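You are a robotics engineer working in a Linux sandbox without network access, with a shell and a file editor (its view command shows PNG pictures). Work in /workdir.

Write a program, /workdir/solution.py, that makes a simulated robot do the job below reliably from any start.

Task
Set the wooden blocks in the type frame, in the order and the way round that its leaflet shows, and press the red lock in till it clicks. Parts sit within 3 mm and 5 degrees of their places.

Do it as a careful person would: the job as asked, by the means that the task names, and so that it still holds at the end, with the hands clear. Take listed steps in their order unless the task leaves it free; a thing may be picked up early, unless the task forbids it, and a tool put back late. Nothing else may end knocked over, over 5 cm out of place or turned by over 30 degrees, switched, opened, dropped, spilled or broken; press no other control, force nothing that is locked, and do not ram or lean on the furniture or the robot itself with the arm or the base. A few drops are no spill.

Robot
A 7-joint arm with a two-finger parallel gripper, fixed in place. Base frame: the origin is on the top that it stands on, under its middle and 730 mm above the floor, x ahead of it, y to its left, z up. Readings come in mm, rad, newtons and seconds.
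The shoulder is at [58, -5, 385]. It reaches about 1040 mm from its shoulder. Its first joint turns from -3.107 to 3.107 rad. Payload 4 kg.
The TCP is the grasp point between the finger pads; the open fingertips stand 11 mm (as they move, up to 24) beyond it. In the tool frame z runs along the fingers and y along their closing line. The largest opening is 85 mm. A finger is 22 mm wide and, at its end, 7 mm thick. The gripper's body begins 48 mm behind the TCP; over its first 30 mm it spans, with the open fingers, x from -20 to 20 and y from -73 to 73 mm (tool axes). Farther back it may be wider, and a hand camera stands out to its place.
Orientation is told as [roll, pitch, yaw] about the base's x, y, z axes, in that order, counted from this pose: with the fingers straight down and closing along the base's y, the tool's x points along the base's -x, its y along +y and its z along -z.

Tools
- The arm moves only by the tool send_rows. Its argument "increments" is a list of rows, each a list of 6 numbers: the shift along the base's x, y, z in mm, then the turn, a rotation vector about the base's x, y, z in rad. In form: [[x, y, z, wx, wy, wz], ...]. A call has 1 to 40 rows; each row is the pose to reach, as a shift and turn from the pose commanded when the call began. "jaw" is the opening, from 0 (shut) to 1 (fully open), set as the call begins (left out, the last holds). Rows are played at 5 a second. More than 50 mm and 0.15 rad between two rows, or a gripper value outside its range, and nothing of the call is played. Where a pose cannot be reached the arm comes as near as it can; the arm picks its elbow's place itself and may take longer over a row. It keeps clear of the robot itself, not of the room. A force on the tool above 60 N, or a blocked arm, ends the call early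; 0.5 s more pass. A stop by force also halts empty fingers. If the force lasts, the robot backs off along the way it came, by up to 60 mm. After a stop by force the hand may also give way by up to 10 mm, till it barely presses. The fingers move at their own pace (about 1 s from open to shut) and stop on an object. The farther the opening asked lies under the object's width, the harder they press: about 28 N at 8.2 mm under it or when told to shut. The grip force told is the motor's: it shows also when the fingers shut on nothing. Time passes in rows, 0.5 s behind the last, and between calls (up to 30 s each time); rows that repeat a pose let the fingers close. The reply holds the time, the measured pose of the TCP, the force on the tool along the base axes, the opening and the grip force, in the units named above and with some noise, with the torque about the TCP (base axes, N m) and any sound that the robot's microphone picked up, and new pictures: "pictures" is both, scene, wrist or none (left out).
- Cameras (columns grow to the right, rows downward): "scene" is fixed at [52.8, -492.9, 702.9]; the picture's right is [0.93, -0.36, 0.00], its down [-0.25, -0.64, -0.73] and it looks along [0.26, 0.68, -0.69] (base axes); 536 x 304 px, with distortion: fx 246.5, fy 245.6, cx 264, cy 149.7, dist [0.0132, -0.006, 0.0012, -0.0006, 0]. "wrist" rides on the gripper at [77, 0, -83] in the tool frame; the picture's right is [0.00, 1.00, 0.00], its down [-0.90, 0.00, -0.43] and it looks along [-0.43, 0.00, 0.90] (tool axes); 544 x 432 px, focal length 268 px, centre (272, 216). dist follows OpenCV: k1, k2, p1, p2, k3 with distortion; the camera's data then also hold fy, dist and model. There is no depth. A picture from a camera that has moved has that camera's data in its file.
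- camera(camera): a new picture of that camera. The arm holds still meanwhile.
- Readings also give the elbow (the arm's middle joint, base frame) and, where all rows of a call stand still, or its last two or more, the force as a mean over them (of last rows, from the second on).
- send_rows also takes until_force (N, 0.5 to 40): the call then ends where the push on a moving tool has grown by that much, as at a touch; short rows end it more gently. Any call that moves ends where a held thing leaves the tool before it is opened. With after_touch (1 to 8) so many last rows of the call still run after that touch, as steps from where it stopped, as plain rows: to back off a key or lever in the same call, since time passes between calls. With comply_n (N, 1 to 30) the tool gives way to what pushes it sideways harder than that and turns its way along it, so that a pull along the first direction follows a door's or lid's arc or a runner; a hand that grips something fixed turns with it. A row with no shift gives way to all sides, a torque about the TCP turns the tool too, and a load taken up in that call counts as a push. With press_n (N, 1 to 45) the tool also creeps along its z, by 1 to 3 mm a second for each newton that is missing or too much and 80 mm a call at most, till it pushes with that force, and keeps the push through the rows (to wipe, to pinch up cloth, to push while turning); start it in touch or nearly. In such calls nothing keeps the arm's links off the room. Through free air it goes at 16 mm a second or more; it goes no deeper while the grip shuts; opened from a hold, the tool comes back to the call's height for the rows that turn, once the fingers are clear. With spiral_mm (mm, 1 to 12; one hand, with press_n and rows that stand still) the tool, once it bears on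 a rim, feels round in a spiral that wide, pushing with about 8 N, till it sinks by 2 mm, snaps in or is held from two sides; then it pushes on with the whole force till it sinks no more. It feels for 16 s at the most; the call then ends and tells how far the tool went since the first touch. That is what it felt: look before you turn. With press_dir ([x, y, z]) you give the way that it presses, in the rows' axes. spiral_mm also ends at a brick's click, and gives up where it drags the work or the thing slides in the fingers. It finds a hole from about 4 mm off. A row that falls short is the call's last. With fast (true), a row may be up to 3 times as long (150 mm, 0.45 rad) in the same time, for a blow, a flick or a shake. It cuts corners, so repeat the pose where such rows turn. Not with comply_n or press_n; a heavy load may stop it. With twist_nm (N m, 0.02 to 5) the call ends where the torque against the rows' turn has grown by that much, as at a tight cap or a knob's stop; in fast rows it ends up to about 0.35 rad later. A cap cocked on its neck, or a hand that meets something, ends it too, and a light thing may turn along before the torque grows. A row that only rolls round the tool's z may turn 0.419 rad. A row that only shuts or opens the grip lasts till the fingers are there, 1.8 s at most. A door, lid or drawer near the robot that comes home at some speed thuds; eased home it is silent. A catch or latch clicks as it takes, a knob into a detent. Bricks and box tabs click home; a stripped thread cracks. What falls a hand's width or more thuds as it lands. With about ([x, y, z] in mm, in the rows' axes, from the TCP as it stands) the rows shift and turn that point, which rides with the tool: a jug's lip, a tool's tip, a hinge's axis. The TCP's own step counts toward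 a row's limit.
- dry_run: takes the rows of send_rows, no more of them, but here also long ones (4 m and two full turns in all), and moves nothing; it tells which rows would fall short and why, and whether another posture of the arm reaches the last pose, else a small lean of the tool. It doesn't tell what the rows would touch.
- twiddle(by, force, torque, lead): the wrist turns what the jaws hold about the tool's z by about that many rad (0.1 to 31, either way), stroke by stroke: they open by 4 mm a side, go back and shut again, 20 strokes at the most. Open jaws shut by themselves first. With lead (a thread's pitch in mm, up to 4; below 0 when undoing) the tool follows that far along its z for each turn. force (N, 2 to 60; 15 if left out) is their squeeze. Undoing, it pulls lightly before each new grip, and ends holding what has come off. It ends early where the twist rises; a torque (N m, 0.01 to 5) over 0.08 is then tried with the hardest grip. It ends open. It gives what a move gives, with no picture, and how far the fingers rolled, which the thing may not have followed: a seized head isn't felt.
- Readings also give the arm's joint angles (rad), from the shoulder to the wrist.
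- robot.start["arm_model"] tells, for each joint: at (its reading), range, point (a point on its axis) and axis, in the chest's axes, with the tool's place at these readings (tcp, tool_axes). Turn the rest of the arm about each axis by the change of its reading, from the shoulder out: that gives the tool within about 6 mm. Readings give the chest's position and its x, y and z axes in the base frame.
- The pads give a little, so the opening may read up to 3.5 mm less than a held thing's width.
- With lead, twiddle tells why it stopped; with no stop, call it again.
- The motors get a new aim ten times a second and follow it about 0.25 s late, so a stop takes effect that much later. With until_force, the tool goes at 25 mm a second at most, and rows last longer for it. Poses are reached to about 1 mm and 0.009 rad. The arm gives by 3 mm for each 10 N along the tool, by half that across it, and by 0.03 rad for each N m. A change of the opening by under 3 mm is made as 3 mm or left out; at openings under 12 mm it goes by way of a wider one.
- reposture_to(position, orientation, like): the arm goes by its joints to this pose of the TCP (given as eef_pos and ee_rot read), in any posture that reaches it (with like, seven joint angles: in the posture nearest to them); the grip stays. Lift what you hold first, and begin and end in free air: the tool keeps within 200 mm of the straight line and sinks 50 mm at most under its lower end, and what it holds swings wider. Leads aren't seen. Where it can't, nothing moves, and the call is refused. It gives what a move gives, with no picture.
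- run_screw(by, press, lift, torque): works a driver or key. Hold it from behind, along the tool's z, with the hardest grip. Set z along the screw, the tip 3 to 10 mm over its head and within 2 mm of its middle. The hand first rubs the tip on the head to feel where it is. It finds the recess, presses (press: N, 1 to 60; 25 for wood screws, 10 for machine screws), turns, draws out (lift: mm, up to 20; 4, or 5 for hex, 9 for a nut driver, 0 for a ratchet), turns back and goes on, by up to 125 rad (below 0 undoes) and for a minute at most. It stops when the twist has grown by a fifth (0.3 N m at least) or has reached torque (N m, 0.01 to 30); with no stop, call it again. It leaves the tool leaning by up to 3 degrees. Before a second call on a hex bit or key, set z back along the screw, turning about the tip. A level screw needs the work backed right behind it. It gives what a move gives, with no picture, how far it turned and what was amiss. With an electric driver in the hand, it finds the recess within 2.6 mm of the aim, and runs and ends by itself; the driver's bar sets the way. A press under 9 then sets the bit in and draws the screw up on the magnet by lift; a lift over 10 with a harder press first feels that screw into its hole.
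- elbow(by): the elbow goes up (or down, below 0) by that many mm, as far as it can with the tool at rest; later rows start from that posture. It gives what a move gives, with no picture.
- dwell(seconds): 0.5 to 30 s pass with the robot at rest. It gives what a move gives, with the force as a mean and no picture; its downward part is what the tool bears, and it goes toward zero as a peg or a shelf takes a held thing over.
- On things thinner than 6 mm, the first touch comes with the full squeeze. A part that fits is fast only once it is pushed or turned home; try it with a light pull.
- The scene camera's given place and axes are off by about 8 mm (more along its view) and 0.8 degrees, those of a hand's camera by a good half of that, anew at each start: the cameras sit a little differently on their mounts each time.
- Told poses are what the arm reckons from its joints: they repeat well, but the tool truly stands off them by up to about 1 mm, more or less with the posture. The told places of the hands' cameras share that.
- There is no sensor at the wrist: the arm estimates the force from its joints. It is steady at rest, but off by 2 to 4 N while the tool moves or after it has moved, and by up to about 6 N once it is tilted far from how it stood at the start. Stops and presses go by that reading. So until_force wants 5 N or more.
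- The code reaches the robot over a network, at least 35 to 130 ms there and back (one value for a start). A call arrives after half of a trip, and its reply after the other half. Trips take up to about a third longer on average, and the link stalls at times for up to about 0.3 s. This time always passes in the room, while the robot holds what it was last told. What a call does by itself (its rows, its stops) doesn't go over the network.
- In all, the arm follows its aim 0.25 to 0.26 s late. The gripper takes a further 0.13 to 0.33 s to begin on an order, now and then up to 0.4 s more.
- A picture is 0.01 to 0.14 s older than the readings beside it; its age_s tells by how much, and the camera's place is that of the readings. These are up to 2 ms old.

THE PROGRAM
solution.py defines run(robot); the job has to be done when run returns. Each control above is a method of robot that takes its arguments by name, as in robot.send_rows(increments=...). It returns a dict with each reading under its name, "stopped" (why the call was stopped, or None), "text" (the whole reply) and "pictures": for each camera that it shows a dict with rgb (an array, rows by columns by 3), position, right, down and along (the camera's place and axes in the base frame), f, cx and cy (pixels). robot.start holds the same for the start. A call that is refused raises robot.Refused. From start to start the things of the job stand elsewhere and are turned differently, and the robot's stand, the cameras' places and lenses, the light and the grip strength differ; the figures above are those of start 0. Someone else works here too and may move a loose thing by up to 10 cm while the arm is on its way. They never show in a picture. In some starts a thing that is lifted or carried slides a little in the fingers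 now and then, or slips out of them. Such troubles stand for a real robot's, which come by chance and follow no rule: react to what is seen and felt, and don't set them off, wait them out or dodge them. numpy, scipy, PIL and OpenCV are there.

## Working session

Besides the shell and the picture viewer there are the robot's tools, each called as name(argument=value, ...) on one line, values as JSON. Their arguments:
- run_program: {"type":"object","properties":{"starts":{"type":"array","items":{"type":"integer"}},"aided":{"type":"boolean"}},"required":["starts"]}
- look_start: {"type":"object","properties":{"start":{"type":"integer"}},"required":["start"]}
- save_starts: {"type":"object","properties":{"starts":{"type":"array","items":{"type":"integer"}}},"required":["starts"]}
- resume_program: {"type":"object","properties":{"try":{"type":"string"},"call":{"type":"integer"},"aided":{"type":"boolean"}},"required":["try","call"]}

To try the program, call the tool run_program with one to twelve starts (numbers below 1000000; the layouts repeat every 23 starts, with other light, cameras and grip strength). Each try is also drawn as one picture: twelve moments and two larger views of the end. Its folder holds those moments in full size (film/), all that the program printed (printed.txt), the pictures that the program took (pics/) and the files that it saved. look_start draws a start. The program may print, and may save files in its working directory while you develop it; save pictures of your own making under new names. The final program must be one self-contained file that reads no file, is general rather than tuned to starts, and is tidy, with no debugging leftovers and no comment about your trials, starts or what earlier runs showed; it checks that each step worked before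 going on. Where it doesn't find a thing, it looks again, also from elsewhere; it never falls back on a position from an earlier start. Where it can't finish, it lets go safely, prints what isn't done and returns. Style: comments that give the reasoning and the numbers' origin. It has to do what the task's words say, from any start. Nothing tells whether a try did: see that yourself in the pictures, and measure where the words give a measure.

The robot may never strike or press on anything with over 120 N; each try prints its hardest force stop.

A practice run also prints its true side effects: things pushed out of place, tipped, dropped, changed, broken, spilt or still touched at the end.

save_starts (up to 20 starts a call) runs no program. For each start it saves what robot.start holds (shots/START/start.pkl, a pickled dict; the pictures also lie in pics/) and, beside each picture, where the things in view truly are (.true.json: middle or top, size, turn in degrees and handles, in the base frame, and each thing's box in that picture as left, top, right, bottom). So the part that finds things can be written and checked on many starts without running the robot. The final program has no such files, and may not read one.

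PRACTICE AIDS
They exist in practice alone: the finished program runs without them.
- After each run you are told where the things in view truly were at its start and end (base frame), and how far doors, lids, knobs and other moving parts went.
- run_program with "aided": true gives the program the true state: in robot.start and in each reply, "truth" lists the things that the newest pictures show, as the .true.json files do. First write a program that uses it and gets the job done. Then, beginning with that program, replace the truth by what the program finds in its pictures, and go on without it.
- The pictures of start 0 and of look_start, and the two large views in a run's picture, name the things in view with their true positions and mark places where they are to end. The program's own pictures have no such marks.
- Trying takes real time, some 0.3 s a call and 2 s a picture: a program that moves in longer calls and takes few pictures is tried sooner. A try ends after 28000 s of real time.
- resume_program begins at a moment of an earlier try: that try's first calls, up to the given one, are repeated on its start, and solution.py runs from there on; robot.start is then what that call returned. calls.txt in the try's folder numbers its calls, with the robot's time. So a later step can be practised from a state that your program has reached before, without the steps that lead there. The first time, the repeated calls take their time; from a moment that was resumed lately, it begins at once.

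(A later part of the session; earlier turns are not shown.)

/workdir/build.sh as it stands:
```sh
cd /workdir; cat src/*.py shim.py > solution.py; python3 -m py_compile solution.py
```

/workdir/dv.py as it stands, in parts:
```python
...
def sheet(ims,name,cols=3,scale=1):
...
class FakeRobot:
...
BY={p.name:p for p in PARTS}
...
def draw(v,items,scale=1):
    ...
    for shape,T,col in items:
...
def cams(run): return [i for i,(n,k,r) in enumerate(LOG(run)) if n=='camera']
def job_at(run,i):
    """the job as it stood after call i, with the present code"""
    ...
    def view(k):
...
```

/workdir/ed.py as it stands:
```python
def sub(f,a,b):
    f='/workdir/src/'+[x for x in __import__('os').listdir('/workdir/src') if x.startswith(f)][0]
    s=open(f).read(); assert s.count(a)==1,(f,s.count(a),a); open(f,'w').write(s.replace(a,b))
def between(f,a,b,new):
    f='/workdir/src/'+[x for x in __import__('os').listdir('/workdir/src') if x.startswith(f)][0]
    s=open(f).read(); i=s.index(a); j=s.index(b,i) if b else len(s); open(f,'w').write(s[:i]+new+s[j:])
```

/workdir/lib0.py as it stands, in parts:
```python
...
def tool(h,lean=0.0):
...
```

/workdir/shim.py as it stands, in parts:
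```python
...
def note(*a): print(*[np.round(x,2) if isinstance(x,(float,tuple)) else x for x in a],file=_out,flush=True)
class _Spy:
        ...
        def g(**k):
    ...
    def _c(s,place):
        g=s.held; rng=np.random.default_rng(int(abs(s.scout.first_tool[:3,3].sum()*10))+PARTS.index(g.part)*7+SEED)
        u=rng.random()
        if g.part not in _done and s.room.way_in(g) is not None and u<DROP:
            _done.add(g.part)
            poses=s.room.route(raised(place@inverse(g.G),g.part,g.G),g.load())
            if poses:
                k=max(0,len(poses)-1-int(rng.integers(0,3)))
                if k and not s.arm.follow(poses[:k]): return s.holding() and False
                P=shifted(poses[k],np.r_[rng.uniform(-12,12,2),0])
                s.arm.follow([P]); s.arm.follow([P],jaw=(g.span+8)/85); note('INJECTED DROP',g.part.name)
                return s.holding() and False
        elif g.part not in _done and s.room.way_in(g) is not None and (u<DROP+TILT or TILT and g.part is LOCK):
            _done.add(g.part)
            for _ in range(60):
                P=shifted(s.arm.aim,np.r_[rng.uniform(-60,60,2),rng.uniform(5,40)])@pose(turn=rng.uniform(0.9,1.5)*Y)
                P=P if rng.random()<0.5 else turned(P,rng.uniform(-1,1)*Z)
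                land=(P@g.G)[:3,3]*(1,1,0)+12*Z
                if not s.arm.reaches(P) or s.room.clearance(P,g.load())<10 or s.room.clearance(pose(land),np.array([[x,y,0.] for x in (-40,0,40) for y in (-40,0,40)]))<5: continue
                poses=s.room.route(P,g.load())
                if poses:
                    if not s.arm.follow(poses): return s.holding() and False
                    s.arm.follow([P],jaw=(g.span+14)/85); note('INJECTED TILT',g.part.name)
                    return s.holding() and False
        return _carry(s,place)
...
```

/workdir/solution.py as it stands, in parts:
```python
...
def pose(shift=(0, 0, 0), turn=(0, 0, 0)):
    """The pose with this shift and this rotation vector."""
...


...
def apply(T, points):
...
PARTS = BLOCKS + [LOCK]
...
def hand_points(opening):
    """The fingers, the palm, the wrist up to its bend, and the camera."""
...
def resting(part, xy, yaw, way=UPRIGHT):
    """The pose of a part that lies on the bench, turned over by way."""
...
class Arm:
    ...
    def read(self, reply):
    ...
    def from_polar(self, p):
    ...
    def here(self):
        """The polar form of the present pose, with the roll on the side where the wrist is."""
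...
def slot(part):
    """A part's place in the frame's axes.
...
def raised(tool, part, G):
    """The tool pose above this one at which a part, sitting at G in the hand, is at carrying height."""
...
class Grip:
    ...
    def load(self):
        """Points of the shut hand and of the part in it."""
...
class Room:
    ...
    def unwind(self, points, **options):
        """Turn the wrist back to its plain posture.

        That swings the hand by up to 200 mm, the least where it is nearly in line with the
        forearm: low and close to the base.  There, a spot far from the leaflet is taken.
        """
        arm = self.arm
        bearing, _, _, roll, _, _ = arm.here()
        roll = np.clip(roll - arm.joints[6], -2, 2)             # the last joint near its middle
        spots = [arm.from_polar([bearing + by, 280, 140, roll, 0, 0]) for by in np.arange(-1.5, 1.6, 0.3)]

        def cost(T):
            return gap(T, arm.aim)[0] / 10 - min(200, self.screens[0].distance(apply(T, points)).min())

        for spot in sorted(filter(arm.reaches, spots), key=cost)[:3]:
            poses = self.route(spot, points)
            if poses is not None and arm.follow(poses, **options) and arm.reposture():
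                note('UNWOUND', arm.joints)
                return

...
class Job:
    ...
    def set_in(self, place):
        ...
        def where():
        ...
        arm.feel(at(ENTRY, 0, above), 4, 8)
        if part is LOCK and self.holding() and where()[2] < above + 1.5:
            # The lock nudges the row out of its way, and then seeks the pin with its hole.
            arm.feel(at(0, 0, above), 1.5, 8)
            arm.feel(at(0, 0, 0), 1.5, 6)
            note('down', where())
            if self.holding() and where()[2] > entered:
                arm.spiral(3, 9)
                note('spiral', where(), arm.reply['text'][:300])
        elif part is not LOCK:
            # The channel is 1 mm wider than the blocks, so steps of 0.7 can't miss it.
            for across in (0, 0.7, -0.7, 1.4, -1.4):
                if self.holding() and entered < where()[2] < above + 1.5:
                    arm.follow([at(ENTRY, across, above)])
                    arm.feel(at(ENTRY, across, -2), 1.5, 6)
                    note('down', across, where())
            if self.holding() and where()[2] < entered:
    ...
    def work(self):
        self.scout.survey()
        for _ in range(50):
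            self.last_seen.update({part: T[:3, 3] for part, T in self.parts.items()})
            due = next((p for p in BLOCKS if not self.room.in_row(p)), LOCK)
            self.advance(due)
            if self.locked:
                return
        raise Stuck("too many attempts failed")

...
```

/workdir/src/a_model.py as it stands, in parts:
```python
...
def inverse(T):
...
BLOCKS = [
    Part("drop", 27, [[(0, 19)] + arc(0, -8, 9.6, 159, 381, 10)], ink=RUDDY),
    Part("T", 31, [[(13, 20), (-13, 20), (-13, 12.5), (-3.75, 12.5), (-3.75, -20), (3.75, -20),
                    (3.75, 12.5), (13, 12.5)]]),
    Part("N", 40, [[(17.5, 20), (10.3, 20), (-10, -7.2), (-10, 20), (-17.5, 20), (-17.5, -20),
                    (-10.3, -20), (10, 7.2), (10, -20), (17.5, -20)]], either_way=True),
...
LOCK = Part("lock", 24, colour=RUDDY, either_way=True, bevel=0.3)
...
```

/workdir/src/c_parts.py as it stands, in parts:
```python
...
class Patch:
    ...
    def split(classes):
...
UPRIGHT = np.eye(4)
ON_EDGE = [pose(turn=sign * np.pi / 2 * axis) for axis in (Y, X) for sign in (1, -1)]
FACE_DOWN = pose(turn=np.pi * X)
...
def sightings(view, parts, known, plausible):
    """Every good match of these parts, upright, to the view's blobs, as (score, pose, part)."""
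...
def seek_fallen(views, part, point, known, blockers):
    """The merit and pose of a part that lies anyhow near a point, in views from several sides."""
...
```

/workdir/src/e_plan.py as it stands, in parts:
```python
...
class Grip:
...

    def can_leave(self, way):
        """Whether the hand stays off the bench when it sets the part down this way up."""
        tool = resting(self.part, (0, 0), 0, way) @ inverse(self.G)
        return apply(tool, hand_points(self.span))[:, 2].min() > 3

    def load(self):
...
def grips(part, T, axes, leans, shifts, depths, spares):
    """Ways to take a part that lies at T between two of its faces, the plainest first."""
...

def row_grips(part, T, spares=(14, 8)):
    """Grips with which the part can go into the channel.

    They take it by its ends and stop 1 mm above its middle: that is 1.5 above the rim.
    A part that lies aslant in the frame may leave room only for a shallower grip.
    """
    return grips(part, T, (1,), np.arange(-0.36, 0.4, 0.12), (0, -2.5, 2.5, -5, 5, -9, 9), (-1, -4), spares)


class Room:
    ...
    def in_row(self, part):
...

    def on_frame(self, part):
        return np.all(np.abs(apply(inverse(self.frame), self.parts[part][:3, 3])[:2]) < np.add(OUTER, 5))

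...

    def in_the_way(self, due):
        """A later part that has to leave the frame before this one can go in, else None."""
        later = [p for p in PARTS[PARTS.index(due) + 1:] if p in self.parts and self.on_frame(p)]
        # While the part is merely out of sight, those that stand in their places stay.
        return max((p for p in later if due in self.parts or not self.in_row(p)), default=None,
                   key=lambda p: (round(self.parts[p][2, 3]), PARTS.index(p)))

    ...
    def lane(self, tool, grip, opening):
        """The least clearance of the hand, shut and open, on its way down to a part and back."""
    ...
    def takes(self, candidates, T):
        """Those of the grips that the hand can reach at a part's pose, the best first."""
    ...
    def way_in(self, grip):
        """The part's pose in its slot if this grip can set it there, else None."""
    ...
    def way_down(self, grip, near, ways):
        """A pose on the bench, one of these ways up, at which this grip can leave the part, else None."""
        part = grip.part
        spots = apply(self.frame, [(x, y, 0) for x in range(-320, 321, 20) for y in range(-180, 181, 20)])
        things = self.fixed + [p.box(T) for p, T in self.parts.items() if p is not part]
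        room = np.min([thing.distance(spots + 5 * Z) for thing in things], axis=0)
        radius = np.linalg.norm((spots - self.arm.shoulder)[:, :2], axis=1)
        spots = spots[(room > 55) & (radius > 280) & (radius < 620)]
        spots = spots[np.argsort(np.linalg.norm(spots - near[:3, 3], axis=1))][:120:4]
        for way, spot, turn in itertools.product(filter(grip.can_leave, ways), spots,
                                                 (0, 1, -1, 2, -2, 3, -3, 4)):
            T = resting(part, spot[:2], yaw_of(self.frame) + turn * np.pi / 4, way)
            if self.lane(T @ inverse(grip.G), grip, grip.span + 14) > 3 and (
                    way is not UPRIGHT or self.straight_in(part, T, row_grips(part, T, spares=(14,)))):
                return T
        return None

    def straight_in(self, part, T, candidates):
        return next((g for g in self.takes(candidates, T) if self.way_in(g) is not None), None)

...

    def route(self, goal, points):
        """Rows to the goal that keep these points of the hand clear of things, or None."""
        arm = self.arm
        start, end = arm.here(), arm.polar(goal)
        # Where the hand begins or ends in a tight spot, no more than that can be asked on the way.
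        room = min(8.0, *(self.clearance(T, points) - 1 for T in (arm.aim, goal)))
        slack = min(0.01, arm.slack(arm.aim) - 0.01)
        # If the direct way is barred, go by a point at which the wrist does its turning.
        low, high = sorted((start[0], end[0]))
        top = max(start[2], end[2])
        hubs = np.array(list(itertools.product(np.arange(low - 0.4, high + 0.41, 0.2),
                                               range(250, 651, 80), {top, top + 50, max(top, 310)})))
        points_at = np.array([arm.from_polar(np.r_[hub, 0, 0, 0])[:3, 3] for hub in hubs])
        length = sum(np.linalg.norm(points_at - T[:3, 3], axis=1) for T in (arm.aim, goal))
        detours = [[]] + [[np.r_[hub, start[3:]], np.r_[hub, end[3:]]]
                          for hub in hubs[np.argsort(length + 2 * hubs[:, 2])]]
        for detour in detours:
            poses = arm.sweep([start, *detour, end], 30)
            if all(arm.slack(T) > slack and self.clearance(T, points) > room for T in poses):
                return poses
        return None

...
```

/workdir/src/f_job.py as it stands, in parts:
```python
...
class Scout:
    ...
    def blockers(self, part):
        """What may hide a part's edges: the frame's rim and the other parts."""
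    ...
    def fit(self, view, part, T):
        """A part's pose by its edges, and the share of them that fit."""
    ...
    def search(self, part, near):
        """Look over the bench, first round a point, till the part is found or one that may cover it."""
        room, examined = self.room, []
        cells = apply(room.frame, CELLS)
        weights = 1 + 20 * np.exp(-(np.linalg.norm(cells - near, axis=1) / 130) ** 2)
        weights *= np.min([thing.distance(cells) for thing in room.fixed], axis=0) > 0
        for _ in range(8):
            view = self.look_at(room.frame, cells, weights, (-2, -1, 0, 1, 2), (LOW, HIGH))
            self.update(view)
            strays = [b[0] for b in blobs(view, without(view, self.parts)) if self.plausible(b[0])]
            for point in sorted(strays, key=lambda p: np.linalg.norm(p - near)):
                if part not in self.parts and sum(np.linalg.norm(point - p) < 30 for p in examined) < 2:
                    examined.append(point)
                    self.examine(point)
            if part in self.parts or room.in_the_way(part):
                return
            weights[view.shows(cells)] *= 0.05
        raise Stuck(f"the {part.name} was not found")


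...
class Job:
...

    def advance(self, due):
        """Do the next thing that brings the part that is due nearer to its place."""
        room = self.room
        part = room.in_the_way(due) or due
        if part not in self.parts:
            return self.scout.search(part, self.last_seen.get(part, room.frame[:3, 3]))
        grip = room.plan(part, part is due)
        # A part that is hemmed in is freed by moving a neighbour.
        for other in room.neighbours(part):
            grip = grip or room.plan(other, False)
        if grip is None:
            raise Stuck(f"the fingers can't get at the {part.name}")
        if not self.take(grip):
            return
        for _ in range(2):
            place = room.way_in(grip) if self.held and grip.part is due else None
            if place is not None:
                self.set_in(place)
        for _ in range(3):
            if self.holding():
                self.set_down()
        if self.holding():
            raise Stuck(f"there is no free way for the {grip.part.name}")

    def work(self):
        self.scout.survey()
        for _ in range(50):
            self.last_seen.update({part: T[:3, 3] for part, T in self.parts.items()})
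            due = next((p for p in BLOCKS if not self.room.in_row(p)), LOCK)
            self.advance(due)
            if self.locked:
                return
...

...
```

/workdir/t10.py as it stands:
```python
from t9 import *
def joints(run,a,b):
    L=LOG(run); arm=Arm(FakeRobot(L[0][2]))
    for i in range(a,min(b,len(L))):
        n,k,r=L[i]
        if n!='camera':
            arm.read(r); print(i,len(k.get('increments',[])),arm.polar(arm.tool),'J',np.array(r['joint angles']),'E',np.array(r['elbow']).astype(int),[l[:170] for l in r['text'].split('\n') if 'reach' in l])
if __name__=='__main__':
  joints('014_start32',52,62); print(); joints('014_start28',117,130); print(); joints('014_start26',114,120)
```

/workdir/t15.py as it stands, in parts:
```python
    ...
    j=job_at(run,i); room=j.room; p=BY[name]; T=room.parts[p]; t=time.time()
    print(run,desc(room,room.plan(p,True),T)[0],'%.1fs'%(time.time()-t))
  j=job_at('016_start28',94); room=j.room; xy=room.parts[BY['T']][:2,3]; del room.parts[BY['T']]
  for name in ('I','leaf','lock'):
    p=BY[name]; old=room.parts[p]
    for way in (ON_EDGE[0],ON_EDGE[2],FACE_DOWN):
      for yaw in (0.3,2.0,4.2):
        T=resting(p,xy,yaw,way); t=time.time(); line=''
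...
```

```bash
cd /workdir && export OMP_NUM_THREADS=1 OPENBLAS_NUM_THREADS=1 && python3 - <<'E'
from ed import *
sub('e','''    def on_frame(self''','''    def due(self):
        return next((p for p in BLOCKS if not self.in_row(p)), LOCK)

    def on_frame(self''')
sub('e','''            if self.lane(T @ inverse(grip.G), grip, grip.span + 14) > 3 and (
                    way is not UPRIGHT or self.straight_in(part, T, row_grips(part, T, spares=(14,)))):
                return T''','''            if self.lane(T @ inverse(grip.G), grip, grip.span + 14) > 3 and (
                    way is not UPRIGHT or part is not self.due() or self.straight_in(part, T)):
                return T''')
between('e','''    def straight_in(self''','''    def route(''','''    def straight_in(self, part, T):
        """A grip that takes the part from this pose into the row, else None."""
        return next((g for g in self.takes(row_grips(part, T), T) if self.way_in(g) is not None), None)

    def plan(self, part):
        """The grip to take a part with: one that leads into the row, else one to set it down afresh."""
        T = self.parts[part]
        grip = self.straight_in(part, T) if part is self.due() and T[2, 2] > 0.7 else None
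        if grip:
            return grip
        leans = np.arange(-1.2 if T[2, 2] < 0.7 else -0.75, 0.8, 0.15)
        candidates = grips(part, T, (0, 1), leans, (0, -4, 4, -8, 8, -12, 12, -18, 18),
                           (7, 4, -1, -5, -12), (14, 7))
        # A part that lies on its face needs two quarter turns, with a new grip between them.
        # One that can't be turned where it lies is first brought into the open.
        for ways in ([UPRIGHT], ON_EDGE, [FACE_DOWN])[:2 - round(T[2, 2])]:
            able = (g for g in candidates if any(g.can_leave(way) for way in ways))
            grip = next((g for g in self.takes(able, T) if self.way_down(g, T, ways) is not None), None)
            if grip:
                return grip
        return None

''')
sub('e','def row_grips(part, T, spares=(14, 8)):','def row_grips(part, T):')
sub('e','(-1, -4), spares)','(-1, -4), (14, 8))')
sub('e','''    def in_the_way(self, due):
        """A later part that has to leave the frame before this one can go in, else None."""
''','''    def in_the_way(self):
        """A later part that has to leave the frame before the due one can go in, else None."""
        due = self.due()
''')
sub('f','room.in_the_way(part):','room.in_the_way():')
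sub('f','''    def advance(self, due):
        """Do the next thing that brings the part that is due nearer to its place."""
        room = self.room
        part = room.in_the_way(due) or due''','''    def advance(self):
        """Do the next thing that brings the part that is due nearer to its place."""
        room = self.room
        part = room.in_the_way() or room.due()''')
sub('f','room.plan(part, part is due)','room.plan(part)')
sub('f','room.plan(other, False)','room.plan(other)')
sub('f','grip.part is due else','grip.part is room.due() else')
sub('f','''            due = next((p for p in BLOCKS if not self.room.in_row(p)), LOCK)
            self.advance(due)''','''            self.advance()''')
E
sed -i 's/room.plan(p,True)/room.plan(p)/; s/    p=BY\[name\]; old=room.parts\[p\]/    p=BY[name]; old=room.parts[p]; room.due=lambda: p/; s/for yaw in (0.3,2.0,4.2)/for yaw in (0.3,)/' t15.py; python3 t15.py | cut -c1-200
cat > t16.py <<'E'
from dv import *
run='016_start26'
for k in (246,271,580,676,188,190,213):
    if k not in cams(run): continue
    j=job_at(run,k); v=j.view(k); t=[t for t in j.L[k][2]['truth'] if t['name']=='red lock'][0]
    j.parts.pop(LOCK,None)
    print(k,t['tilt'],end=' ')
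    for s in sightings(v,[LOCK],j.parts,j.scout.plausible)[:1]: j.scout.fit(v,LOCK,s[1])
print()
j=job_at('016_start28',82); cs=[c for c in cams('016_start28') if c<=82][-3:]; j.parts.pop(BY['T'],None); t=time.time()
m,T=seek_fallen([j.view(c) for c in cs],BY['T'],np.array([336.7,113,10.5]),j.parts,j.scout.blockers(BY['T'])); print(m,T[:3,3],T[2,:3],time.time()-t)
j=job_at(run,217); cs=[c for c in cams(run) if c<=217][-3:]; j.parts.pop(LOCK,None)
m,T=seek_fallen([j.view(c) for c in cs],LOCK,np.array([157.8,314.7,10.5]),j.parts,j.scout.blockers(LOCK)); print(m,T[:3,3],T[2,:3])
E
python3 t16.py
```

```text
016_start32 ax1 open64 cost6.6 lean0.23 clear2.4 0.3s
016_start30 ax1 open64 cost9.7 lean0.24 clear3.2 0.2s
016_start28 ax0 open45 cost20.3 lean0.75 clear18.1 -> down up=[0. 0. 1.] lean0.82 0.3s
I [-1.  0.  0.] 0.3 0s  | ax1 o64 c22.5 l0.60 cl2.7 -> [0. 0. 1.] l0.97 | ax1 o64 c0.3 l0.00 cl11.7
I [0. 1. 0.] 0.3 1s  | ax0 o33 c20.3 l0.75 cl18.1 -> [0. 0. 1.] l0.82 | ax1 o64 c0.3 l0.00 cl11.7
I [ 0.  0. -1.] 0.3 1s  | ax0 o33 c14.3 l0.75 cl5.9 -> [0. 1. 0.] l0.82 | ax0 o33 c20.3 l0.75 cl18.1 -> [0. 0. 1.] l0.82 | ax1 o64 c0.3 l0.00 cl11.7
leaf [-1.  0.  0.] 0.3 0s  | ax1 o64 c20.3 l0.75 cl8.9 -> [0. 0. 1.] l0.82 | ax1 o64 c0.3 l0.00 cl11.7
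leaf [0. 1. 0.] 0.3 0s  | ax0 o58 c20.3 l0.75 cl18.2 -> [0. 0. 1.] l0.82 | ax1 o64 c0.3 l0.00 cl11.7
leaf [ 0.  0. -1.] 0.3 1s  | ax0 o58 c14.3 l0.75 cl6.0 -> [0. 1. 0.] l0.82 | ax0 o58 c20.3 l0.75 cl8.2 -> [0. 0. 1.] l0.82 | ax1 o64 c0.3 l0.00 cl11.7
lock [-1.  0.  0.] 0.3 0s  | ax1 o64 c21.3 l0.60 cl5.2 -> [0. 0. 1.] l0.97 | ax1 o64 c0.3 l0.00 cl11.7
lock [0. 1. 0.] 0.3 0s  | ax0 o38 c20.3 l0.75 cl18.1 -> [0. 0. 1.] l0.82 | ax1 o64 c0.3 l0.00 cl11.7
lock [ 0.  0. -1.] 0.3 1s  | ax0 o38 c15.2 l0.75 cl6.6 -> [0. 1. 0.] l0.82 | ax0 o38 c20.3 l0.75 cl18.1 -> [0. 0. 1.] l0.82 | ax1 o64 c0.3 l0.00 cl11.7
246 180 fit lock ['0.00', '0.00', '1.00', '0.00'] [119.93 316.76  10.5 ] -179.55345057327767 179.99996324804425 
271 180 fit lock ['0.00', '0.00', '1.00', '0.00'] [238.79 216.85  10.5 ] -179.42805908886288 179.9999658063921 
580 180 fit lock ['0.00', '0.00', '0.99', '0.00'] [229.   243.39  10.5 ] -21.080968463656802 179.99997745972897 
676 0 fit lock ['1.00', '0.00', '0.00', '0.87'] [148.64 302.94  10.5 ] 168.23480318992844 5.193302344775284e-06 
188 0 fit lock ['1.00', '0.64', '0.00', '0.64'] [281.77 405.1   10.5 ] 67.09370620675124 4.7089312519304925e-05 
190 0 fit lock ['1.00', '0.79', '0.00', '0.00'] [281.22 404.51  10.5 ] 67.14200208825491 1.8291490166645535e-05 
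213 167 fit lock ['0.00', '0.00', '0.65', '0.00'] [158.29 314.77  10.5 ] -141.39965365316505 179.99998353301027 

0.8011443932851156 [334.09 104.88  24.16] [-0.13  0.17  0.98] 4.155533313751221
0.9450954315236924 [162.08 314.84  15.86] [ 0.15  0.15 -0.98]
```

```bash
cd /workdir && sed -i 's/^DROP=.*/DROP=0.3; TILT=0.35; SEED=1; LOCKOFF=1.5/' shim.py && python3 - <<'E'
from ed import *
sub('f',"note('spiral', where(), arm.reply['text'][:300])","note('spiral', where())")
E
sh build.sh; sed -i 's/for _ in range(50):/for _ in range(30):/' solution.py
```

```text
(no output)
```

run_program(starts=[28,32,30], aided=true)

```text
start 28: the program ran to its end; ended at 620 s after 327 calls; force stops 0; side effects: none; picture: runs/017_start28/film.png
truly, at the start (base frame, mm): drop block middle [703.0, 283.0, 12.0], turned -144.0 degrees; letter t block middle [390.0, 351.0, 12.0], turned -73.0 degrees; letter n block middle [426.0, 98.0, 12.0], turned -47.0 degrees; letter i block middle [197.0, 95.0, 12.0], turned -102.0 degrees; letter r block middle [582.0, 105.0, 12.0], turned -136.0 degrees; letter p block middle [505.0, 90.0, 12.0], turned 47.0 degrees; leaf block middle [247.0, 184.0, 12.0], turned -111.0 degrees; red lock middle [619.0, 347.0, 10.0], turned -138.0 degrees
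truly, at the end (base frame, mm): drop block middle [290.0, 57.0, 20.0], turned 45.0 degrees; letter t block middle [311.0, 77.0, 20.0], turned 45.0 degrees; letter n block middle [336.0, 102.0, 20.0], turned 45.0 degrees; letter i block middle [357.0, 124.0, 20.0], turned -135.0 degrees; letter r block middle [377.0, 144.0, 20.0], turned 45.0 degrees; letter p block middle [420.0, 101.0, 19.0], turned -116.0 degrees; leaf block middle [247.0, 184.0, 12.0], turned -111.0 degrees; red lock middle [619.0, 347.0, 10.0], turned -138.0 degrees; type leaflet middle [204.0, 465.0, 133.0], turned 40.0 degrees; scrap tray middle [686.0, 453.0, 13.0], turned 45.0 degrees
Not done: too many attempts failed.  The lock is not pressed in; blocks not set: P, leaf.

start 32: the program ran to its end; ended at 562 s after 296 calls; force stops 0; side effects: none; picture: runs/017_start32/film.png
truly, at the start (base frame, mm): drop block middle [218.0, 402.0, 12.0], turned 94.0 degrees; letter t block middle [79.0, 436.0, 12.0], turned 164.0 degrees; letter n block middle [416.0, 405.0, 12.0], turned 171.0 degrees; letter i block middle [306.0, 435.0, 12.0], turned 118.0 degrees; letter r block middle [303.0, 198.0, 12.0], turned 100.0 degrees; letter p block middle [380.0, 197.0, 12.0], turned 22.0 degrees; leaf block middle [634.0, 419.0, 12.0], turned -72.0 degrees; red lock middle [197.0, 461.0, 10.0], turned -84.0 degrees; scrap tray middle [-105.0, 315.0, 13.0], turned 180.0 degrees; long clamp bar middle [-290.0, 455.0, 5.0], turned -178.0 degrees
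truly, at the end (base frame, mm): drop block middle [456.0, 315.0, 20.0], turned 180.0 degrees; letter t block middle [427.0, 315.0, 20.0], turned 180.0 degrees; letter n block middle [391.0, 315.0, 20.0], turned 180.0 degrees; letter i block middle [362.0, 315.0, 20.0], turned 0.0 degrees; letter r block middle [333.0, 315.0, 20.0], turned 180.0 degrees; letter p block middle [298.0, 315.0, 20.0], turned 180.0 degrees; leaf block middle [258.0, 315.0, 20.0], turned -180.0 degrees; red lock middle [223.0, 315.0, 18.0], turned 0.0 degrees; scrap tray middle [-105.0, 315.0, 13.0], turned 180.0 degrees; type leaflet middle [450.0, 31.0, 133.0], turned 174.0 degrees
truly, parts that move: kit box inner wall turns from 90 (shut) to 0 (open) degrees: 0 at the start, 0 to 0 on the way, 0 at the end; kit box wall top turns from 90 (shut) to 0 (open) degrees: -0 at the start, -0 to -0 on the way, -0 at the end

start 30: the program ran to its end; ended at 445 s after 234 calls; force stops 0; side effects: none; picture: runs/017_start30/film.png
truly, at the start (base frame, mm): drop block middle [581.0, 2.0, 12.0], turned -48.0 degrees; letter t block middle [471.0, 472.0, 12.0], turned -149.0 degrees; letter n block middle [720.0, 144.0, 12.0], turned 150.0 degrees; letter i block middle [261.0, -56.0, 12.0], turned -60.0 degrees; letter r block middle [570.0, 78.0, 12.0], turned -50.0 degrees; letter p block middle [179.0, -17.0, 12.0], turned -141.0 degrees; leaf block middle [431.0, -51.0, 12.0], turned -176.0 degrees; red lock middle [580.0, 299.0, 10.0], turned 120.0 degrees; type leaflet middle [309.0, 233.0, 133.0], turned 46.0 degrees
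truly, at the end (base frame, mm): drop block middle [325.0, 21.0, 20.0], turned 45.0 degrees; letter t block middle [345.0, 41.0, 20.0], turned 45.0 degrees; letter n block middle [370.0, 67.0, 20.0], turned -135.0 degrees; letter i block middle [392.0, 87.0, 20.0], turned 45.0 degrees; letter r block middle [411.0, 107.0, 20.0], turned 45.0 degrees; letter p block middle [436.0, 132.0, 20.0], turned 45.0 degrees; leaf block middle [464.0, 160.0, 20.0], turned 45.0 degrees; red lock middle [489.0, 185.0, 18.0], turned 45.0 degrees; type leaflet middle [309.0, 233.0, 133.0], turned 46.0 degrees; scrap tray middle [721.0, 417.0, 13.0], turned 45.0 degrees
truly, parts that move: kit box inner wall turns from 90 (shut) to 0 (open) degrees: 0 at the start, 0 to 0 on the way, 0 at the end; kit box wall top turns from 90 (shut) to 0 (open) degrees: -0 at the start, -0 to -0 on the way, -0 at the end; kit box left front ear turns from 90 (shut) to 0 (open) degrees: -0 at the start, -0 to -0 on the way, -0 at the end; kit box front wall turns from 90 (shut) to 0 (open) degrees: -0 at the start, -0 to -0 on the way, -0 at the end
```

```bash
cd /workdir && export OMP_NUM_THREADS=1 OPENBLAS_NUM_THREADS=1 && python3 rep.py 017_start28 | cut -c1-150; python3 rep.py 017_start32 017_start30 | grep -v 'TAKE.*cost 0.3\|LOST' | cut -c1-150
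```

```text
== 017_start28
18 TAKE drop axis 1 cost -2.1 <true [703 283  12] y-144 t0>
24 SET DOWN drop [626.91 250.38 10.5 ] [0. 0. 1.]
26 in hand 0.88 [-0.06 -0.16 -2.6 ] [ 0. -0.02 0. ]
29 TAKE drop axis 1 cost 2.7 <true [627 251  12] y90 t0>
37 INJECTED TILT drop
37 LOST drop
47 EXAMINE [656.6 159.4 10.5] 3 drop 0.65 [653.87 158.32 15.36] [-1. -0. 0.02] 1.5 <true [653 160  14] y-97 t90>
47 TAKE drop axis 1 cost 21.3 <true [653 160  14] y-97 t90>
53 SET DOWN drop [654.88 165.43 13.5 ] [-1. 0. 0.]
55 in hand 0.91 [-0.03 0.58 1.35] [-0.08 0.01 0.01]
58 TAKE drop axis 1 cost 21.3 <true [654 167  14] y-106 t90>
64 SET DOWN drop [654.88 165.43 13.5 ] [-1. 0. 0.]
66 in hand 0.87 [0.22 0.99 1.36] [-0.05 -0.07 -0.01]
69 TAKE drop axis 1 cost 21.3 <true [654 167  14] y-106 t90>
75 SET DOWN drop [654.88 165.43 13.5 ] [-1. 0. 0.]
77 in hand 0.92 [0.25 0.81 1.23] [-0.05 -0.08 -0.01]
80 TAKE drop axis 1 cost 21.3 <true [655 168  14] y-106 t90>
86 SET DOWN drop [654.88 165.43 13.5 ] [-1. 0. 0.]
88 in hand 0.90 [-0.08 1.17 1.42] [-0.05 -0.07 -0.02]
91 TAKE drop axis 1 cost 21.3 <true [654 167  14] y-106 t90>
97 SET DOWN drop [654.88 165.43 10.5 ] [0. 0. 1.]
102 TAKE drop axis 1 cost 2.7 <true [655 167  12] y45 t0>
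117 TAKE T axis 1 cost 0.3 <true [390 351  12] y-73 t0>
128 down 0 [5.36 0.49 4.6 ]
132 TAKE N axis 1 cost 0.3 <true [426  98  12] y-47 t0>
141 INJECTED DROP N
141 LOST N
151 EXAMINE [339.4 108.95 10.5 ] 3 N 0.72 [342.23 117.45 24.63] [0.01 0.24 0.97] 8.3 <true [342 117  25] y50 t13>
151 TAKE N axis 1 cost 6.3 <true [342 117  25] y50 t13>
158 LOST N
168 EXAMINE [337.76 124.76 10.5 ] 3 N 0.77 [335.25 117.11 26.29] [0.03 0.24 0.97] 9.5 <true [335 118  26] y53 t15>
168 TAKE N axis 1 cost 0.9 <true [335 118  26] y53 t15>
183 TAKE I axis 1 cost 18.4 <true [197  95  12] y-102 t0>
189 SET DOWN I [287.5 251.62 10.5 ] [0. 0. 1.]
194 TAKE I axis 1 cost 1.6 <true [287 251  12] y-135 t0>
209 TAKE R axis 1 cost -2.1 <true [582 105  12] y-136 t0>
215 SET DOWN R [598.11 109.06 10.5 ] [0. 0. 1.]
216 LOST R
220  FOUND R <true [583 105  12] y-146 t0>
220 TAKE R axis 1 cost -2.1 <true [583 105  12] y-146 t0>
226 SET DOWN R [598.11 109.06 10.5 ] [0. 0. 1.]
231 TAKE R axis 1 cost 0.3 <true [597 108  12] y90 t0>
239 INJECTED TILT R
239 LOST R
249 UNWOUND [0.044, 0.497, 0.031, 2.395, -0.063, 0.246, -1.937]
251 EXAMINE [511.81 125.51 10.5 ] 3 R 0.63 [519.66 121.23 24.32] [ 0. -0.58 -0.81] 1.25 <true [519 121  22] y-43 t145>
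251 TAKE R axis 0 cost 7.9 <true [519 121  22] y-43 t145>
257 SET DOWN R [555.84 151.64 25. ] [ 0. -1. 0.]
258 LOST R
268 EXAMINE [513.1 147.31 10.5 ] 3 R 0.64 [514.93 144.8 13.9 ] [ 0.02 0.02 -1. ] 0.56 <true [514 145  12] y-49 t180>
268 TAKE R axis 0 cost 14.3 <true [514 145  12] y-49 t180>
274 SET DOWN R [541.75 165.84 25. ] [0. 1. 0.]
279 TAKE R axis 0 cost 20.3 <true [543 164  25] y-135 t90>
281  FORGET R 0.49 0.45 <true [543 164  25] y-135 t90>
289 EXAMINE [533.6 171.97 10.5 ] 3 R 0.65 [542.74 164.69 26.1 ] [-0.01 -1. -0. ] 0.87 <true [543 164  25] y-135 t90>
289 TAKE R axis 0 cost 20.3 <true [543 164  25] y-135 t90>
295 SET DOWN R [541.75 165.84 10.5 ] [0. 0. 1.]
300 TAKE R axis 1 cost 0.3 <true [540 168  12] y45 t0>
315 TAKE P axis 1 cost 0.3 <true [499  82  12] y46 t0>
324 INJECTED DROP P
324 LOST P
== 017_start32
20 INJECTED DROP drop
30 EXAMINE [436.21 328.62 10.5 ] 3 drop 0.85 [435.53 321.97 24.16] [ 0.09 -0.2 0.98] 7.77 <true [436 322  25] y158 t13>
30 TAKE drop axis 1 cost 6.6 <true [436 322  25] y158 t13>
47 EXAMINE [452.51 314.41 10.5 ] 3 drop 0.88 [445.76 316.65 22.82] [-0.02 -0.19 0.98] 7.47 <true [447 317  25] y-174 t12>
47 TAKE drop axis 1 cost 6.4 <true [447 317  25] y-174 t12>
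72  FOUND T <true [ 78 436  12] y163 t0>
98  FOUND N <true [505 445  12] y172 t0>
113 TAKE I axis 1 cost 1.6 <true [306 435  12] y118 t0>
122 INJECTED DROP I
132 EXAMINE [348.89 338.49 10.5 ] 3 I 0.65 [349.12 332.33 25.03] [-0.95 -0.3 0.05] 8.02 <true [349 333  25] y-90 t88>
132 TAKE I axis 1 cost 28.8 <true [349 333  25] y-90 t88>
138 SET DOWN I [339.6 414.78 10.5 ] [0. 0. 1.]
140 in hand 0.26 [ 0.4 -0.47 -16.18] [ 0.03 -0. -0.01]
143 TAKE I axis 1 cost 1.6 <true [340 415  12] y-1 t0>
197 INJECTED DROP leaf
207 EXAMINE [245.65 326.9 10.5 ] 3 leaf 0.83 [250.89 321.95 24.31] [ 0.05 -0.22 0.98] 7.61 <true [252 322  25] y174 t13>
207 TAKE leaf axis 1 cost 7.0 <true [252 322  25] y174 t13>
218 down 0 [ 5.75 -0.13 2.93]
232  FOUND lock <true [198 460  10] y-81 t0>
241 INJECTED DROP lock
245  FOUND lock <true [148 332  10] y4 t180>
245 TAKE lock axis 1 cost 18.3 <true [148 332  10] y4 t180>
251 SET DOWN lock [119.49 335.08 12. ] [1. 0. 0.]
   #253 t=475 3  [-25.5, 266.3, 139.8] F [-1.3, 1.2, 0.4] w 49.9 ["out of reach, approached as far as the arm can: row 3 (row 3: the arm would meet th
   #254 t=476 4  [-25.1, 266.5, 139.9] F [-1.1, 1.1, 0.5] w 49.9 ["out of reach, approached as far as the arm can: row 1 (row 1: the arm would meet th
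256 in hand 0.00 [0. 0. 0.] [0. 0. 0.]
259 TAKE lock axis 1 cost 22.7 <true [119 336  12] y0 t90>
   #261 t=496 3 {'jaw': 0.75} [-56.2, 254.1, 139.5] F [1.6, 0.0, 0.5] w 64.5 ["out of reach, approached as far as the arm can: row 3 (row 3: the arm w
268 SET DOWN lock [119.49 335.08 10.5 ] [0. 0. 1.]
284 down [ 0.94 -0.52 14. ]
285 spiral [-2.16 0.01 1.4 ]
290 pressed -0.7 snap
== 017_start30
32  FOUND T <true [471 472  12] y-149 t0>
32 TAKE T axis 1 cost 1.6 <true [471 472  12] y-149 t0>
62 TAKE I axis 1 cost 11.2 <true [261 -56  12] y-60 t0>
70 INJECTED TILT I
74 UNWOUND [-1.038, 0.497, -0.037, 2.396, 0.082, 0.243, 1.922]
76  FOUND I <true [ 325 -172   12] y-52 t0>
76 TAKE I axis 1 cost 1.6 <true [ 325 -172   12] y-52 t0>
100 INJECTED DROP R
110 EXAMINE [428.7 109.33 10.5 ] 3 R 0.69 [423.64 115.11 22.99] [ 0.07 -0.16 0.98] 7.17 <true [424 114  25] y20 t12>
110 TAKE R axis 1 cost 6.7 <true [424 114  25] y20 t12>
125 TAKE P axis 0 cost 10.8 <true [179 -17  12] y-141 t0>
131 SET DOWN P [ 307.09 -137.52 10.5 ] [0. 0. 1.]
151 TAKE leaf axis 1 cost -2.1 <true [431 -51  12] y-176 t0>
157 SET DOWN leaf [420.06 -52.45 10.5 ] [0. 0. 1.]
185 INJECTED TILT lock
189  FOUND lock <true [686 293  12] y154 t90>
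189 TAKE lock axis 1 cost 20.8 <true [686 293  12] y154 t90>
195 SET DOWN lock [617.46 259.06 10.5 ] [0. 0. 1.]
208 SET DOWN lock [560.89 258.95 10.5 ] [0. 0. 1.]
224 down [ 0.36 -0.59 13.9 ]
   #225 t=429 5 {'press_n': 9, 'press_dir': [0, 0, -1], 'spiral_mm': 3} [488.3, 185.9, 42.0] F [1.2, -0.7, 2.1] w 49.9 ['the tool went since the first
225 spiral [ 1.49 -0.01 0.91]
230 pressed -0.3 snap
```

```bash
cd /workdir && export OMP_NUM_THREADS=1 OPENBLAS_NUM_THREADS=1 && grep -h "would meet" runs/017_start32/notes.txt | head -1 | cut -c1-250; python3 - <<'E'
from t10 import *
L=LOG('017_start32'); print([l for l in L[253][2]['text'].split('\n') if 'reach' in l])
joints('017_start32',250,265)
ims=[]
for run,k in (('017_start32',140),('017_start32',256),('017_start28',281),('017_start28',55)):
    j=job_at(run,k-1); v=j.view(k)
    it=[(j.held.part,j.arm.tool@j.held.G,(0,255,0))] if j.held else [(BY['R'],j.parts[BY['R']],(0,255,0))]
    ims.append(draw(v,it))
sheet(ims,'a',2)
E
```

```text
   #253 t=475 3  [-25.5, 266.3, 139.8] F [-1.3, 1.2, 0.4] w 49.9 ["out of reach, approached as far as the arm can: row 3 (row 3: the arm would meet the robot's body; short by 22.0 mm and 0.087 rad)"]
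["out of reach, approached as far as the arm can: row 3 (row 3: the arm would meet the robot's body; short by 22.0 mm and 0.087 rad)"]
250 1 [  1.36 337.33  26.9    1.86   0.     0.75] J [2.27 1.16 0.37 2.15 1.07 0.38 0.06] E [-185  299  549] []
251 4 [  1.36 337.13  68.7    1.87  -0.     0.75] J [2.25 1.04 0.36 2.19 1.03 0.45 0.16] E [-164  286  597] []
252 6 [  1.66 279.44 140.5    1.7   -0.    -0.  ] J [ 1.31  0.55 -0.45  2.38  0.75  0.34  0.94] E [122 208 745] []
253 3 [  1.88 279.5  139.8    1.7   -0.    -0.  ] J [ 1.51  0.56 -0.49  2.38  0.79  0.36  0.89] E [ 79 220 742] ["out of reach, approached as far as the arm can: row 3 (row 3: the arm would meet the robot's body; short by 22.0 mm and 0.087 rad)"]
254 4 [  1.88 279.57 139.9    1.7   -0.    -0.  ] J [ 1.51  0.56 -0.49  2.38  0.79  0.36  0.89] E [ 81 220 742] ["out of reach, approached as far as the arm can: row 1 (row 1: the arm would meet the robot's body; short by 26.0 mm and 0.087 rad)"]
255 36 [  1.44 337.96  69.9   -1.44   0.    -0.82] J [ 2.03  1.05 -0.06  2.04 -2.07 -0.89  0.02] E [-98 330 594] []
257 19 [  1.44 337.87  29.4   -1.45  -0.    -0.82] J [ 2.04  1.16 -0.04  1.99 -2.04 -0.85 -0.03] E [-107  347  554] []
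258 1 [  1.44 337.87  29.4   -1.45  -0.    -0.82] J [ 2.04  1.16 -0.04  1.99 -2.04 -0.85 -0.03] E [-107  347  554] []
259 2 [  1.44 337.67  68.9   -1.45  -0.    -0.82] J [ 2.02  1.05 -0.07  2.04 -2.07 -0.9   0.03] E [-93 332 593] []
260 7 [  1.74 279.52 140.3   -1.47   0.     0.  ] J [ 1.28  0.6  -0.62  2.38 -2.2  -0.42  0.71] E [132 222 735] []
261 3 [  2.   279.23 139.5   -1.48  -0.     0.  ] J [ 1.49  0.62 -0.69  2.37 -2.16 -0.46  0.66] E [ 86 240 729] ["out of reach, approached as far as the arm can: row 3 (row 3: the arm would meet the robot's body; short by 13.0 mm and 0.052 rad)"]
262 7 [  2.   280.2  139.8   -1.47  -0.     0.  ] J [ 1.49  0.63 -0.69  2.37 -2.16 -0.46  0.67] E [ 87 242 727] ["out of reach, approached as far as the arm can: row 1 (row 1: the arm would meet the robot's body; short by 25.0 mm and 0.07 rad)"]
263 39 [  1.34 343.44  69.8    1.79   0.01  -0.75] J [ 0.49  1.15 -0.55  1.83 -0.08  0.76  2.33] E [400 175 561] []
```

View /workdir/tmp/a.png

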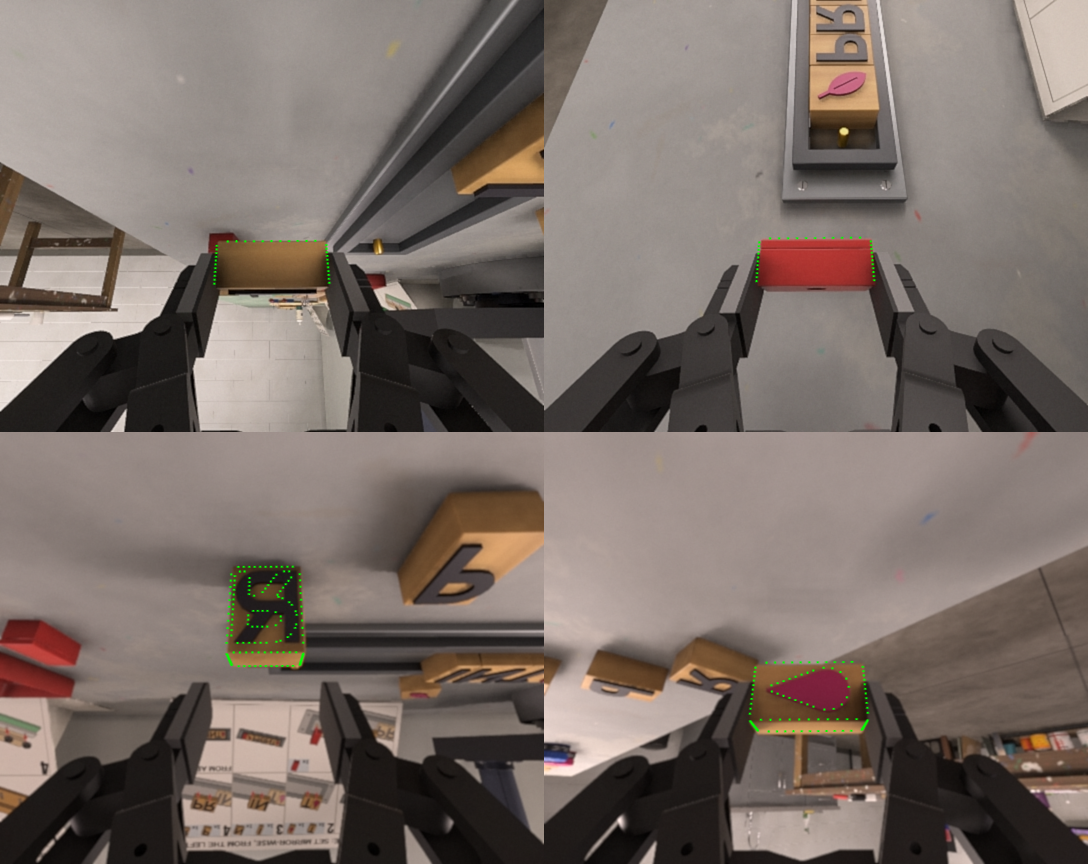

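```bash
cd /workdir && python3 - <<'E'
from ed import *
sub('e','''    def can_leave(self, way):
        """Whether the hand stays off the bench when it sets the part down this way up."""
        tool = resting(self.part, (0, 0), 0, way) @ inverse(self.G)
        return apply(tool, hand_points(self.span))[:, 2].min() > 3
''','''    def height(self, way):
        """How far the hand stays off the bench when it sets the part down this way up."""
        tool = resting(self.part, (0, 0), 0, way) @ inverse(self.G)
        return apply(tool, hand_points(self.span))[:, 2].min()
''')
sub('e','''        for way, spot, turn in itertools.product(filter(grip.can_leave, ways), spots,
                                                 (0, 1, -1, 2, -2, 3, -3, 4)):''','''        ways = [way for way in ways if grip.height(way) > 1]
        for way, spot, turn in itertools.product(ways, spots, (0, 1, -1, 2, -2, 3, -3, 4)):''')
sub('e','''grip.span + 14) > 3 and (''','''grip.span + 14) > min(3, grip.height(way) - 0.5) and (''')
sub('e','''any(g.can_leave(way) for way in ways))''','''max(map(g.height, ways)) > 3)''')
sub('e','''        bearing, _, _, roll, _, _ = arm.here()
        roll = np.clip(roll - arm.joints[6], -2, 2)             # the last joint near its middle
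        spots = [arm.from_polar([bearing + by, 280, 140, roll, 0, 0]) for by in np.arange(-1.5, 1.6, 0.3)]
''','''        roll = np.clip(arm.here()[3] - arm.joints[6], -2, 2)    # the last joint near its middle
        # Farther left than 1.2 rad, the elbow would meet the mast.
        spots = [arm.from_polar([bearing, 280, 140, roll, 0, 0]) for bearing in np.linspace(-1.5, 1.2, 10)]
''')
sub('f','for _ in range(50):','for _ in range(80):')
s=open('shim.py').read()
s=s.replace("""            poses=s.room.route(raised(place@inverse(g.G),g.part,g.G),g.load())
""","""            if ROW and PARTS.index(g.part)>0: place=s.room.frame@pose((rng.uniform(-110,slot(g.part)[0,3]-20),rng.uniform(-12,12),18.5),rng.uniform(-.5,.5)*Z)@inverse(s.room.frame@slot(g.part))@place
            poses=s.room.route(raised(place@inverse(g.G),g.part,g.G),g.load())
""")
s=s.replace("k=max(0,len(poses)-1-int(rng.integers(0,3)))","k=max(0,len(poses)-1-int(rng.integers(0,3))*(not ROW))")
s=s.replace("DROP=0.3; TILT=0.35; SEED=1; LOCKOFF=1.5","DROP=0.45; TILT=0; SEED=2; LOCKOFF=0; ROW=1")
open('shim.py','w').write(s)
E
grep -n "place@inverse" shim.py | cut -c1-220; sh build.sh; sed -i 's/for _ in range(80):/for _ in range(30):/' solution.py
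```

```text
39:            poses=s.room.route(raised(place@inverse(g.G),g.part,g.G),g.load())
```

run_program(starts=[23,24,25], aided=true)

```text
start 23: the program ran to its end; ended at 352 s after 173 calls; force stops 0; side effects: none; picture: runs/018_start23/film.png
truly, at the start (base frame, mm): drop block middle [492.0, 72.0, 12.0], turned 168.0 degrees; letter t block middle [320.0, 199.0, 12.0], turned -72.0 degrees; letter n block middle [662.0, 216.0, 12.0], turned -72.0 degrees; letter i block middle [174.0, -27.0, 12.0], turned 149.0 degrees; letter r block middle [612.0, 288.0, 12.0], turned -18.0 degrees; letter p block middle [302.0, -189.0, 12.0], turned -27.0 degrees; leaf block middle [342.0, -25.0, 12.0], turned -105.0 degrees; red lock middle [396.0, 66.0, 10.0], turned -51.0 degrees; type leaflet middle [230.0, 339.0, 133.0], turned 56.0 degrees
truly, at the end (base frame, mm): drop block middle [254.0, 21.0, 20.0], turned 45.0 degrees; letter t block middle [275.0, 42.0, 20.0], turned 45.0 degrees; letter n block middle [300.0, 67.0, 20.0], turned 45.0 degrees; letter i block middle [321.0, 88.0, 20.0], turned 45.0 degrees; letter r block middle [341.0, 108.0, 20.0], turned 45.0 degrees; letter p block middle [366.0, 132.0, 20.0], turned 45.0 degrees; leaf block middle [394.0, 160.0, 20.0], turned 45.0 degrees; red lock middle [419.0, 185.0, 18.0], turned 45.0 degrees; type leaflet middle [230.0, 339.0, 133.0], turned 56.0 degrees; scrap tray middle [650.0, 417.0, 13.0], turned 45.0 degrees

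start 24: the program ran to its end; ended at 488 s after 256 calls; force stops 0; side effects: none; picture: runs/018_start24/film.png
truly, at the start (base frame, mm): drop block middle [390.0, 298.0, 12.0], turned -31.0 degrees; letter t block middle [460.0, 83.0, 12.0], turned -42.0 degrees; letter n block middle [462.0, -28.0, 12.0], turned -131.0 degrees; letter i block middle [173.0, -25.0, 12.0], turned 20.0 degrees; letter r block middle [354.0, -3.0, 12.0], turned -61.0 degrees; letter p block middle [236.0, -176.0, 12.0], turned -96.0 degrees; leaf block middle [567.0, 137.0, 12.0], turned -3.0 degrees; red lock middle [285.0, -60.0, 10.0], turned 49.0 degrees; type leaflet middle [163.0, 408.0, 133.0], turned 41.0 degrees; scrap tray middle [650.0, 417.0, 13.0], turned 45.0 degrees
truly, at the end (base frame, mm): drop block middle [255.0, 21.0, 20.0], turned 45.0 degrees; letter t block middle [275.0, 42.0, 20.0], turned 45.0 degrees; letter n block middle [301.0, 67.0, 20.0], turned -135.0 degrees; letter i block middle [321.0, 89.0, 20.0], turned 45.0 degrees; letter r block middle [342.0, 108.0, 20.0], turned 45.0 degrees; letter p block middle [367.0, 133.0, 20.0], turned 45.0 degrees; leaf block middle [394.0, 161.0, 20.0], turned 45.0 degrees; red lock middle [419.0, 185.0, 18.0], turned 45.0 degrees; type leaflet middle [163.0, 408.0, 133.0], turned 41.0 degrees; scrap tray middle [650.0, 417.0, 13.0], turned 45.0 degrees
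truly, parts that move: kit box inner wall turns from 90 (shut) to 0 (open) degrees: 0 at the start, 0 to 0 on the way, 0 at the end

start 25: the program ran to its end; ended at 285 s after 134 calls; force stops 0; side effects: none; picture: runs/018_start25/film.png
truly, at the start (base frame, mm): drop block middle [644.0, -277.0, 12.0], turned -115.0 degrees; letter t block middle [478.0, -304.0, 12.0], turned -136.0 degrees; letter n block middle [241.0, -295.0, 12.0], turned -161.0 degrees; letter i block middle [396.0, -290.0, 12.0], turned 86.0 degrees; letter r block middle [631.0, -166.0, 12.0], turned -147.0 degrees; letter p block middle [297.0, -95.0, 12.0], turned 126.0 degrees; leaf block middle [184.0, -376.0, 12.0], turned 139.0 degrees; red lock middle [546.0, -103.0, 10.0], turned 27.0 degrees
truly, at the end (base frame, mm): drop block middle [244.0, -215.0, 20.0], turned 0.0 degrees; letter t block middle [273.0, -215.0, 20.0], turned 0.0 degrees; letter n block middle [309.0, -215.0, 20.0], turned -1.0 degrees; letter i block middle [283.0, -218.0, 43.0], turned -3.0 degrees; letter r block middle [631.0, -166.0, 12.0], turned -147.0 degrees; letter p block middle [297.0, -95.0, 12.0], turned 126.0 degrees; leaf block middle [184.0, -376.0, 12.0], turned 139.0 degrees; red lock middle [546.0, -103.0, 10.0], turned 27.0 degrees; type leaflet middle [432.0, 70.0, 133.0], turned -4.0 degrees
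truly, parts that move: kit box inner wall turns from 90 (shut) to 0 (open) degrees: 0 at the start, 0 to 0 on the way, 0 at the end; kit box wall top turns from 90 (shut) to 0 (open) degrees: -0 at the start, -0 to -0 on the way, -0 at the end
Not done: the I was not found.  The lock is not pressed in; blocks not set: I, R, P, leaf.
```

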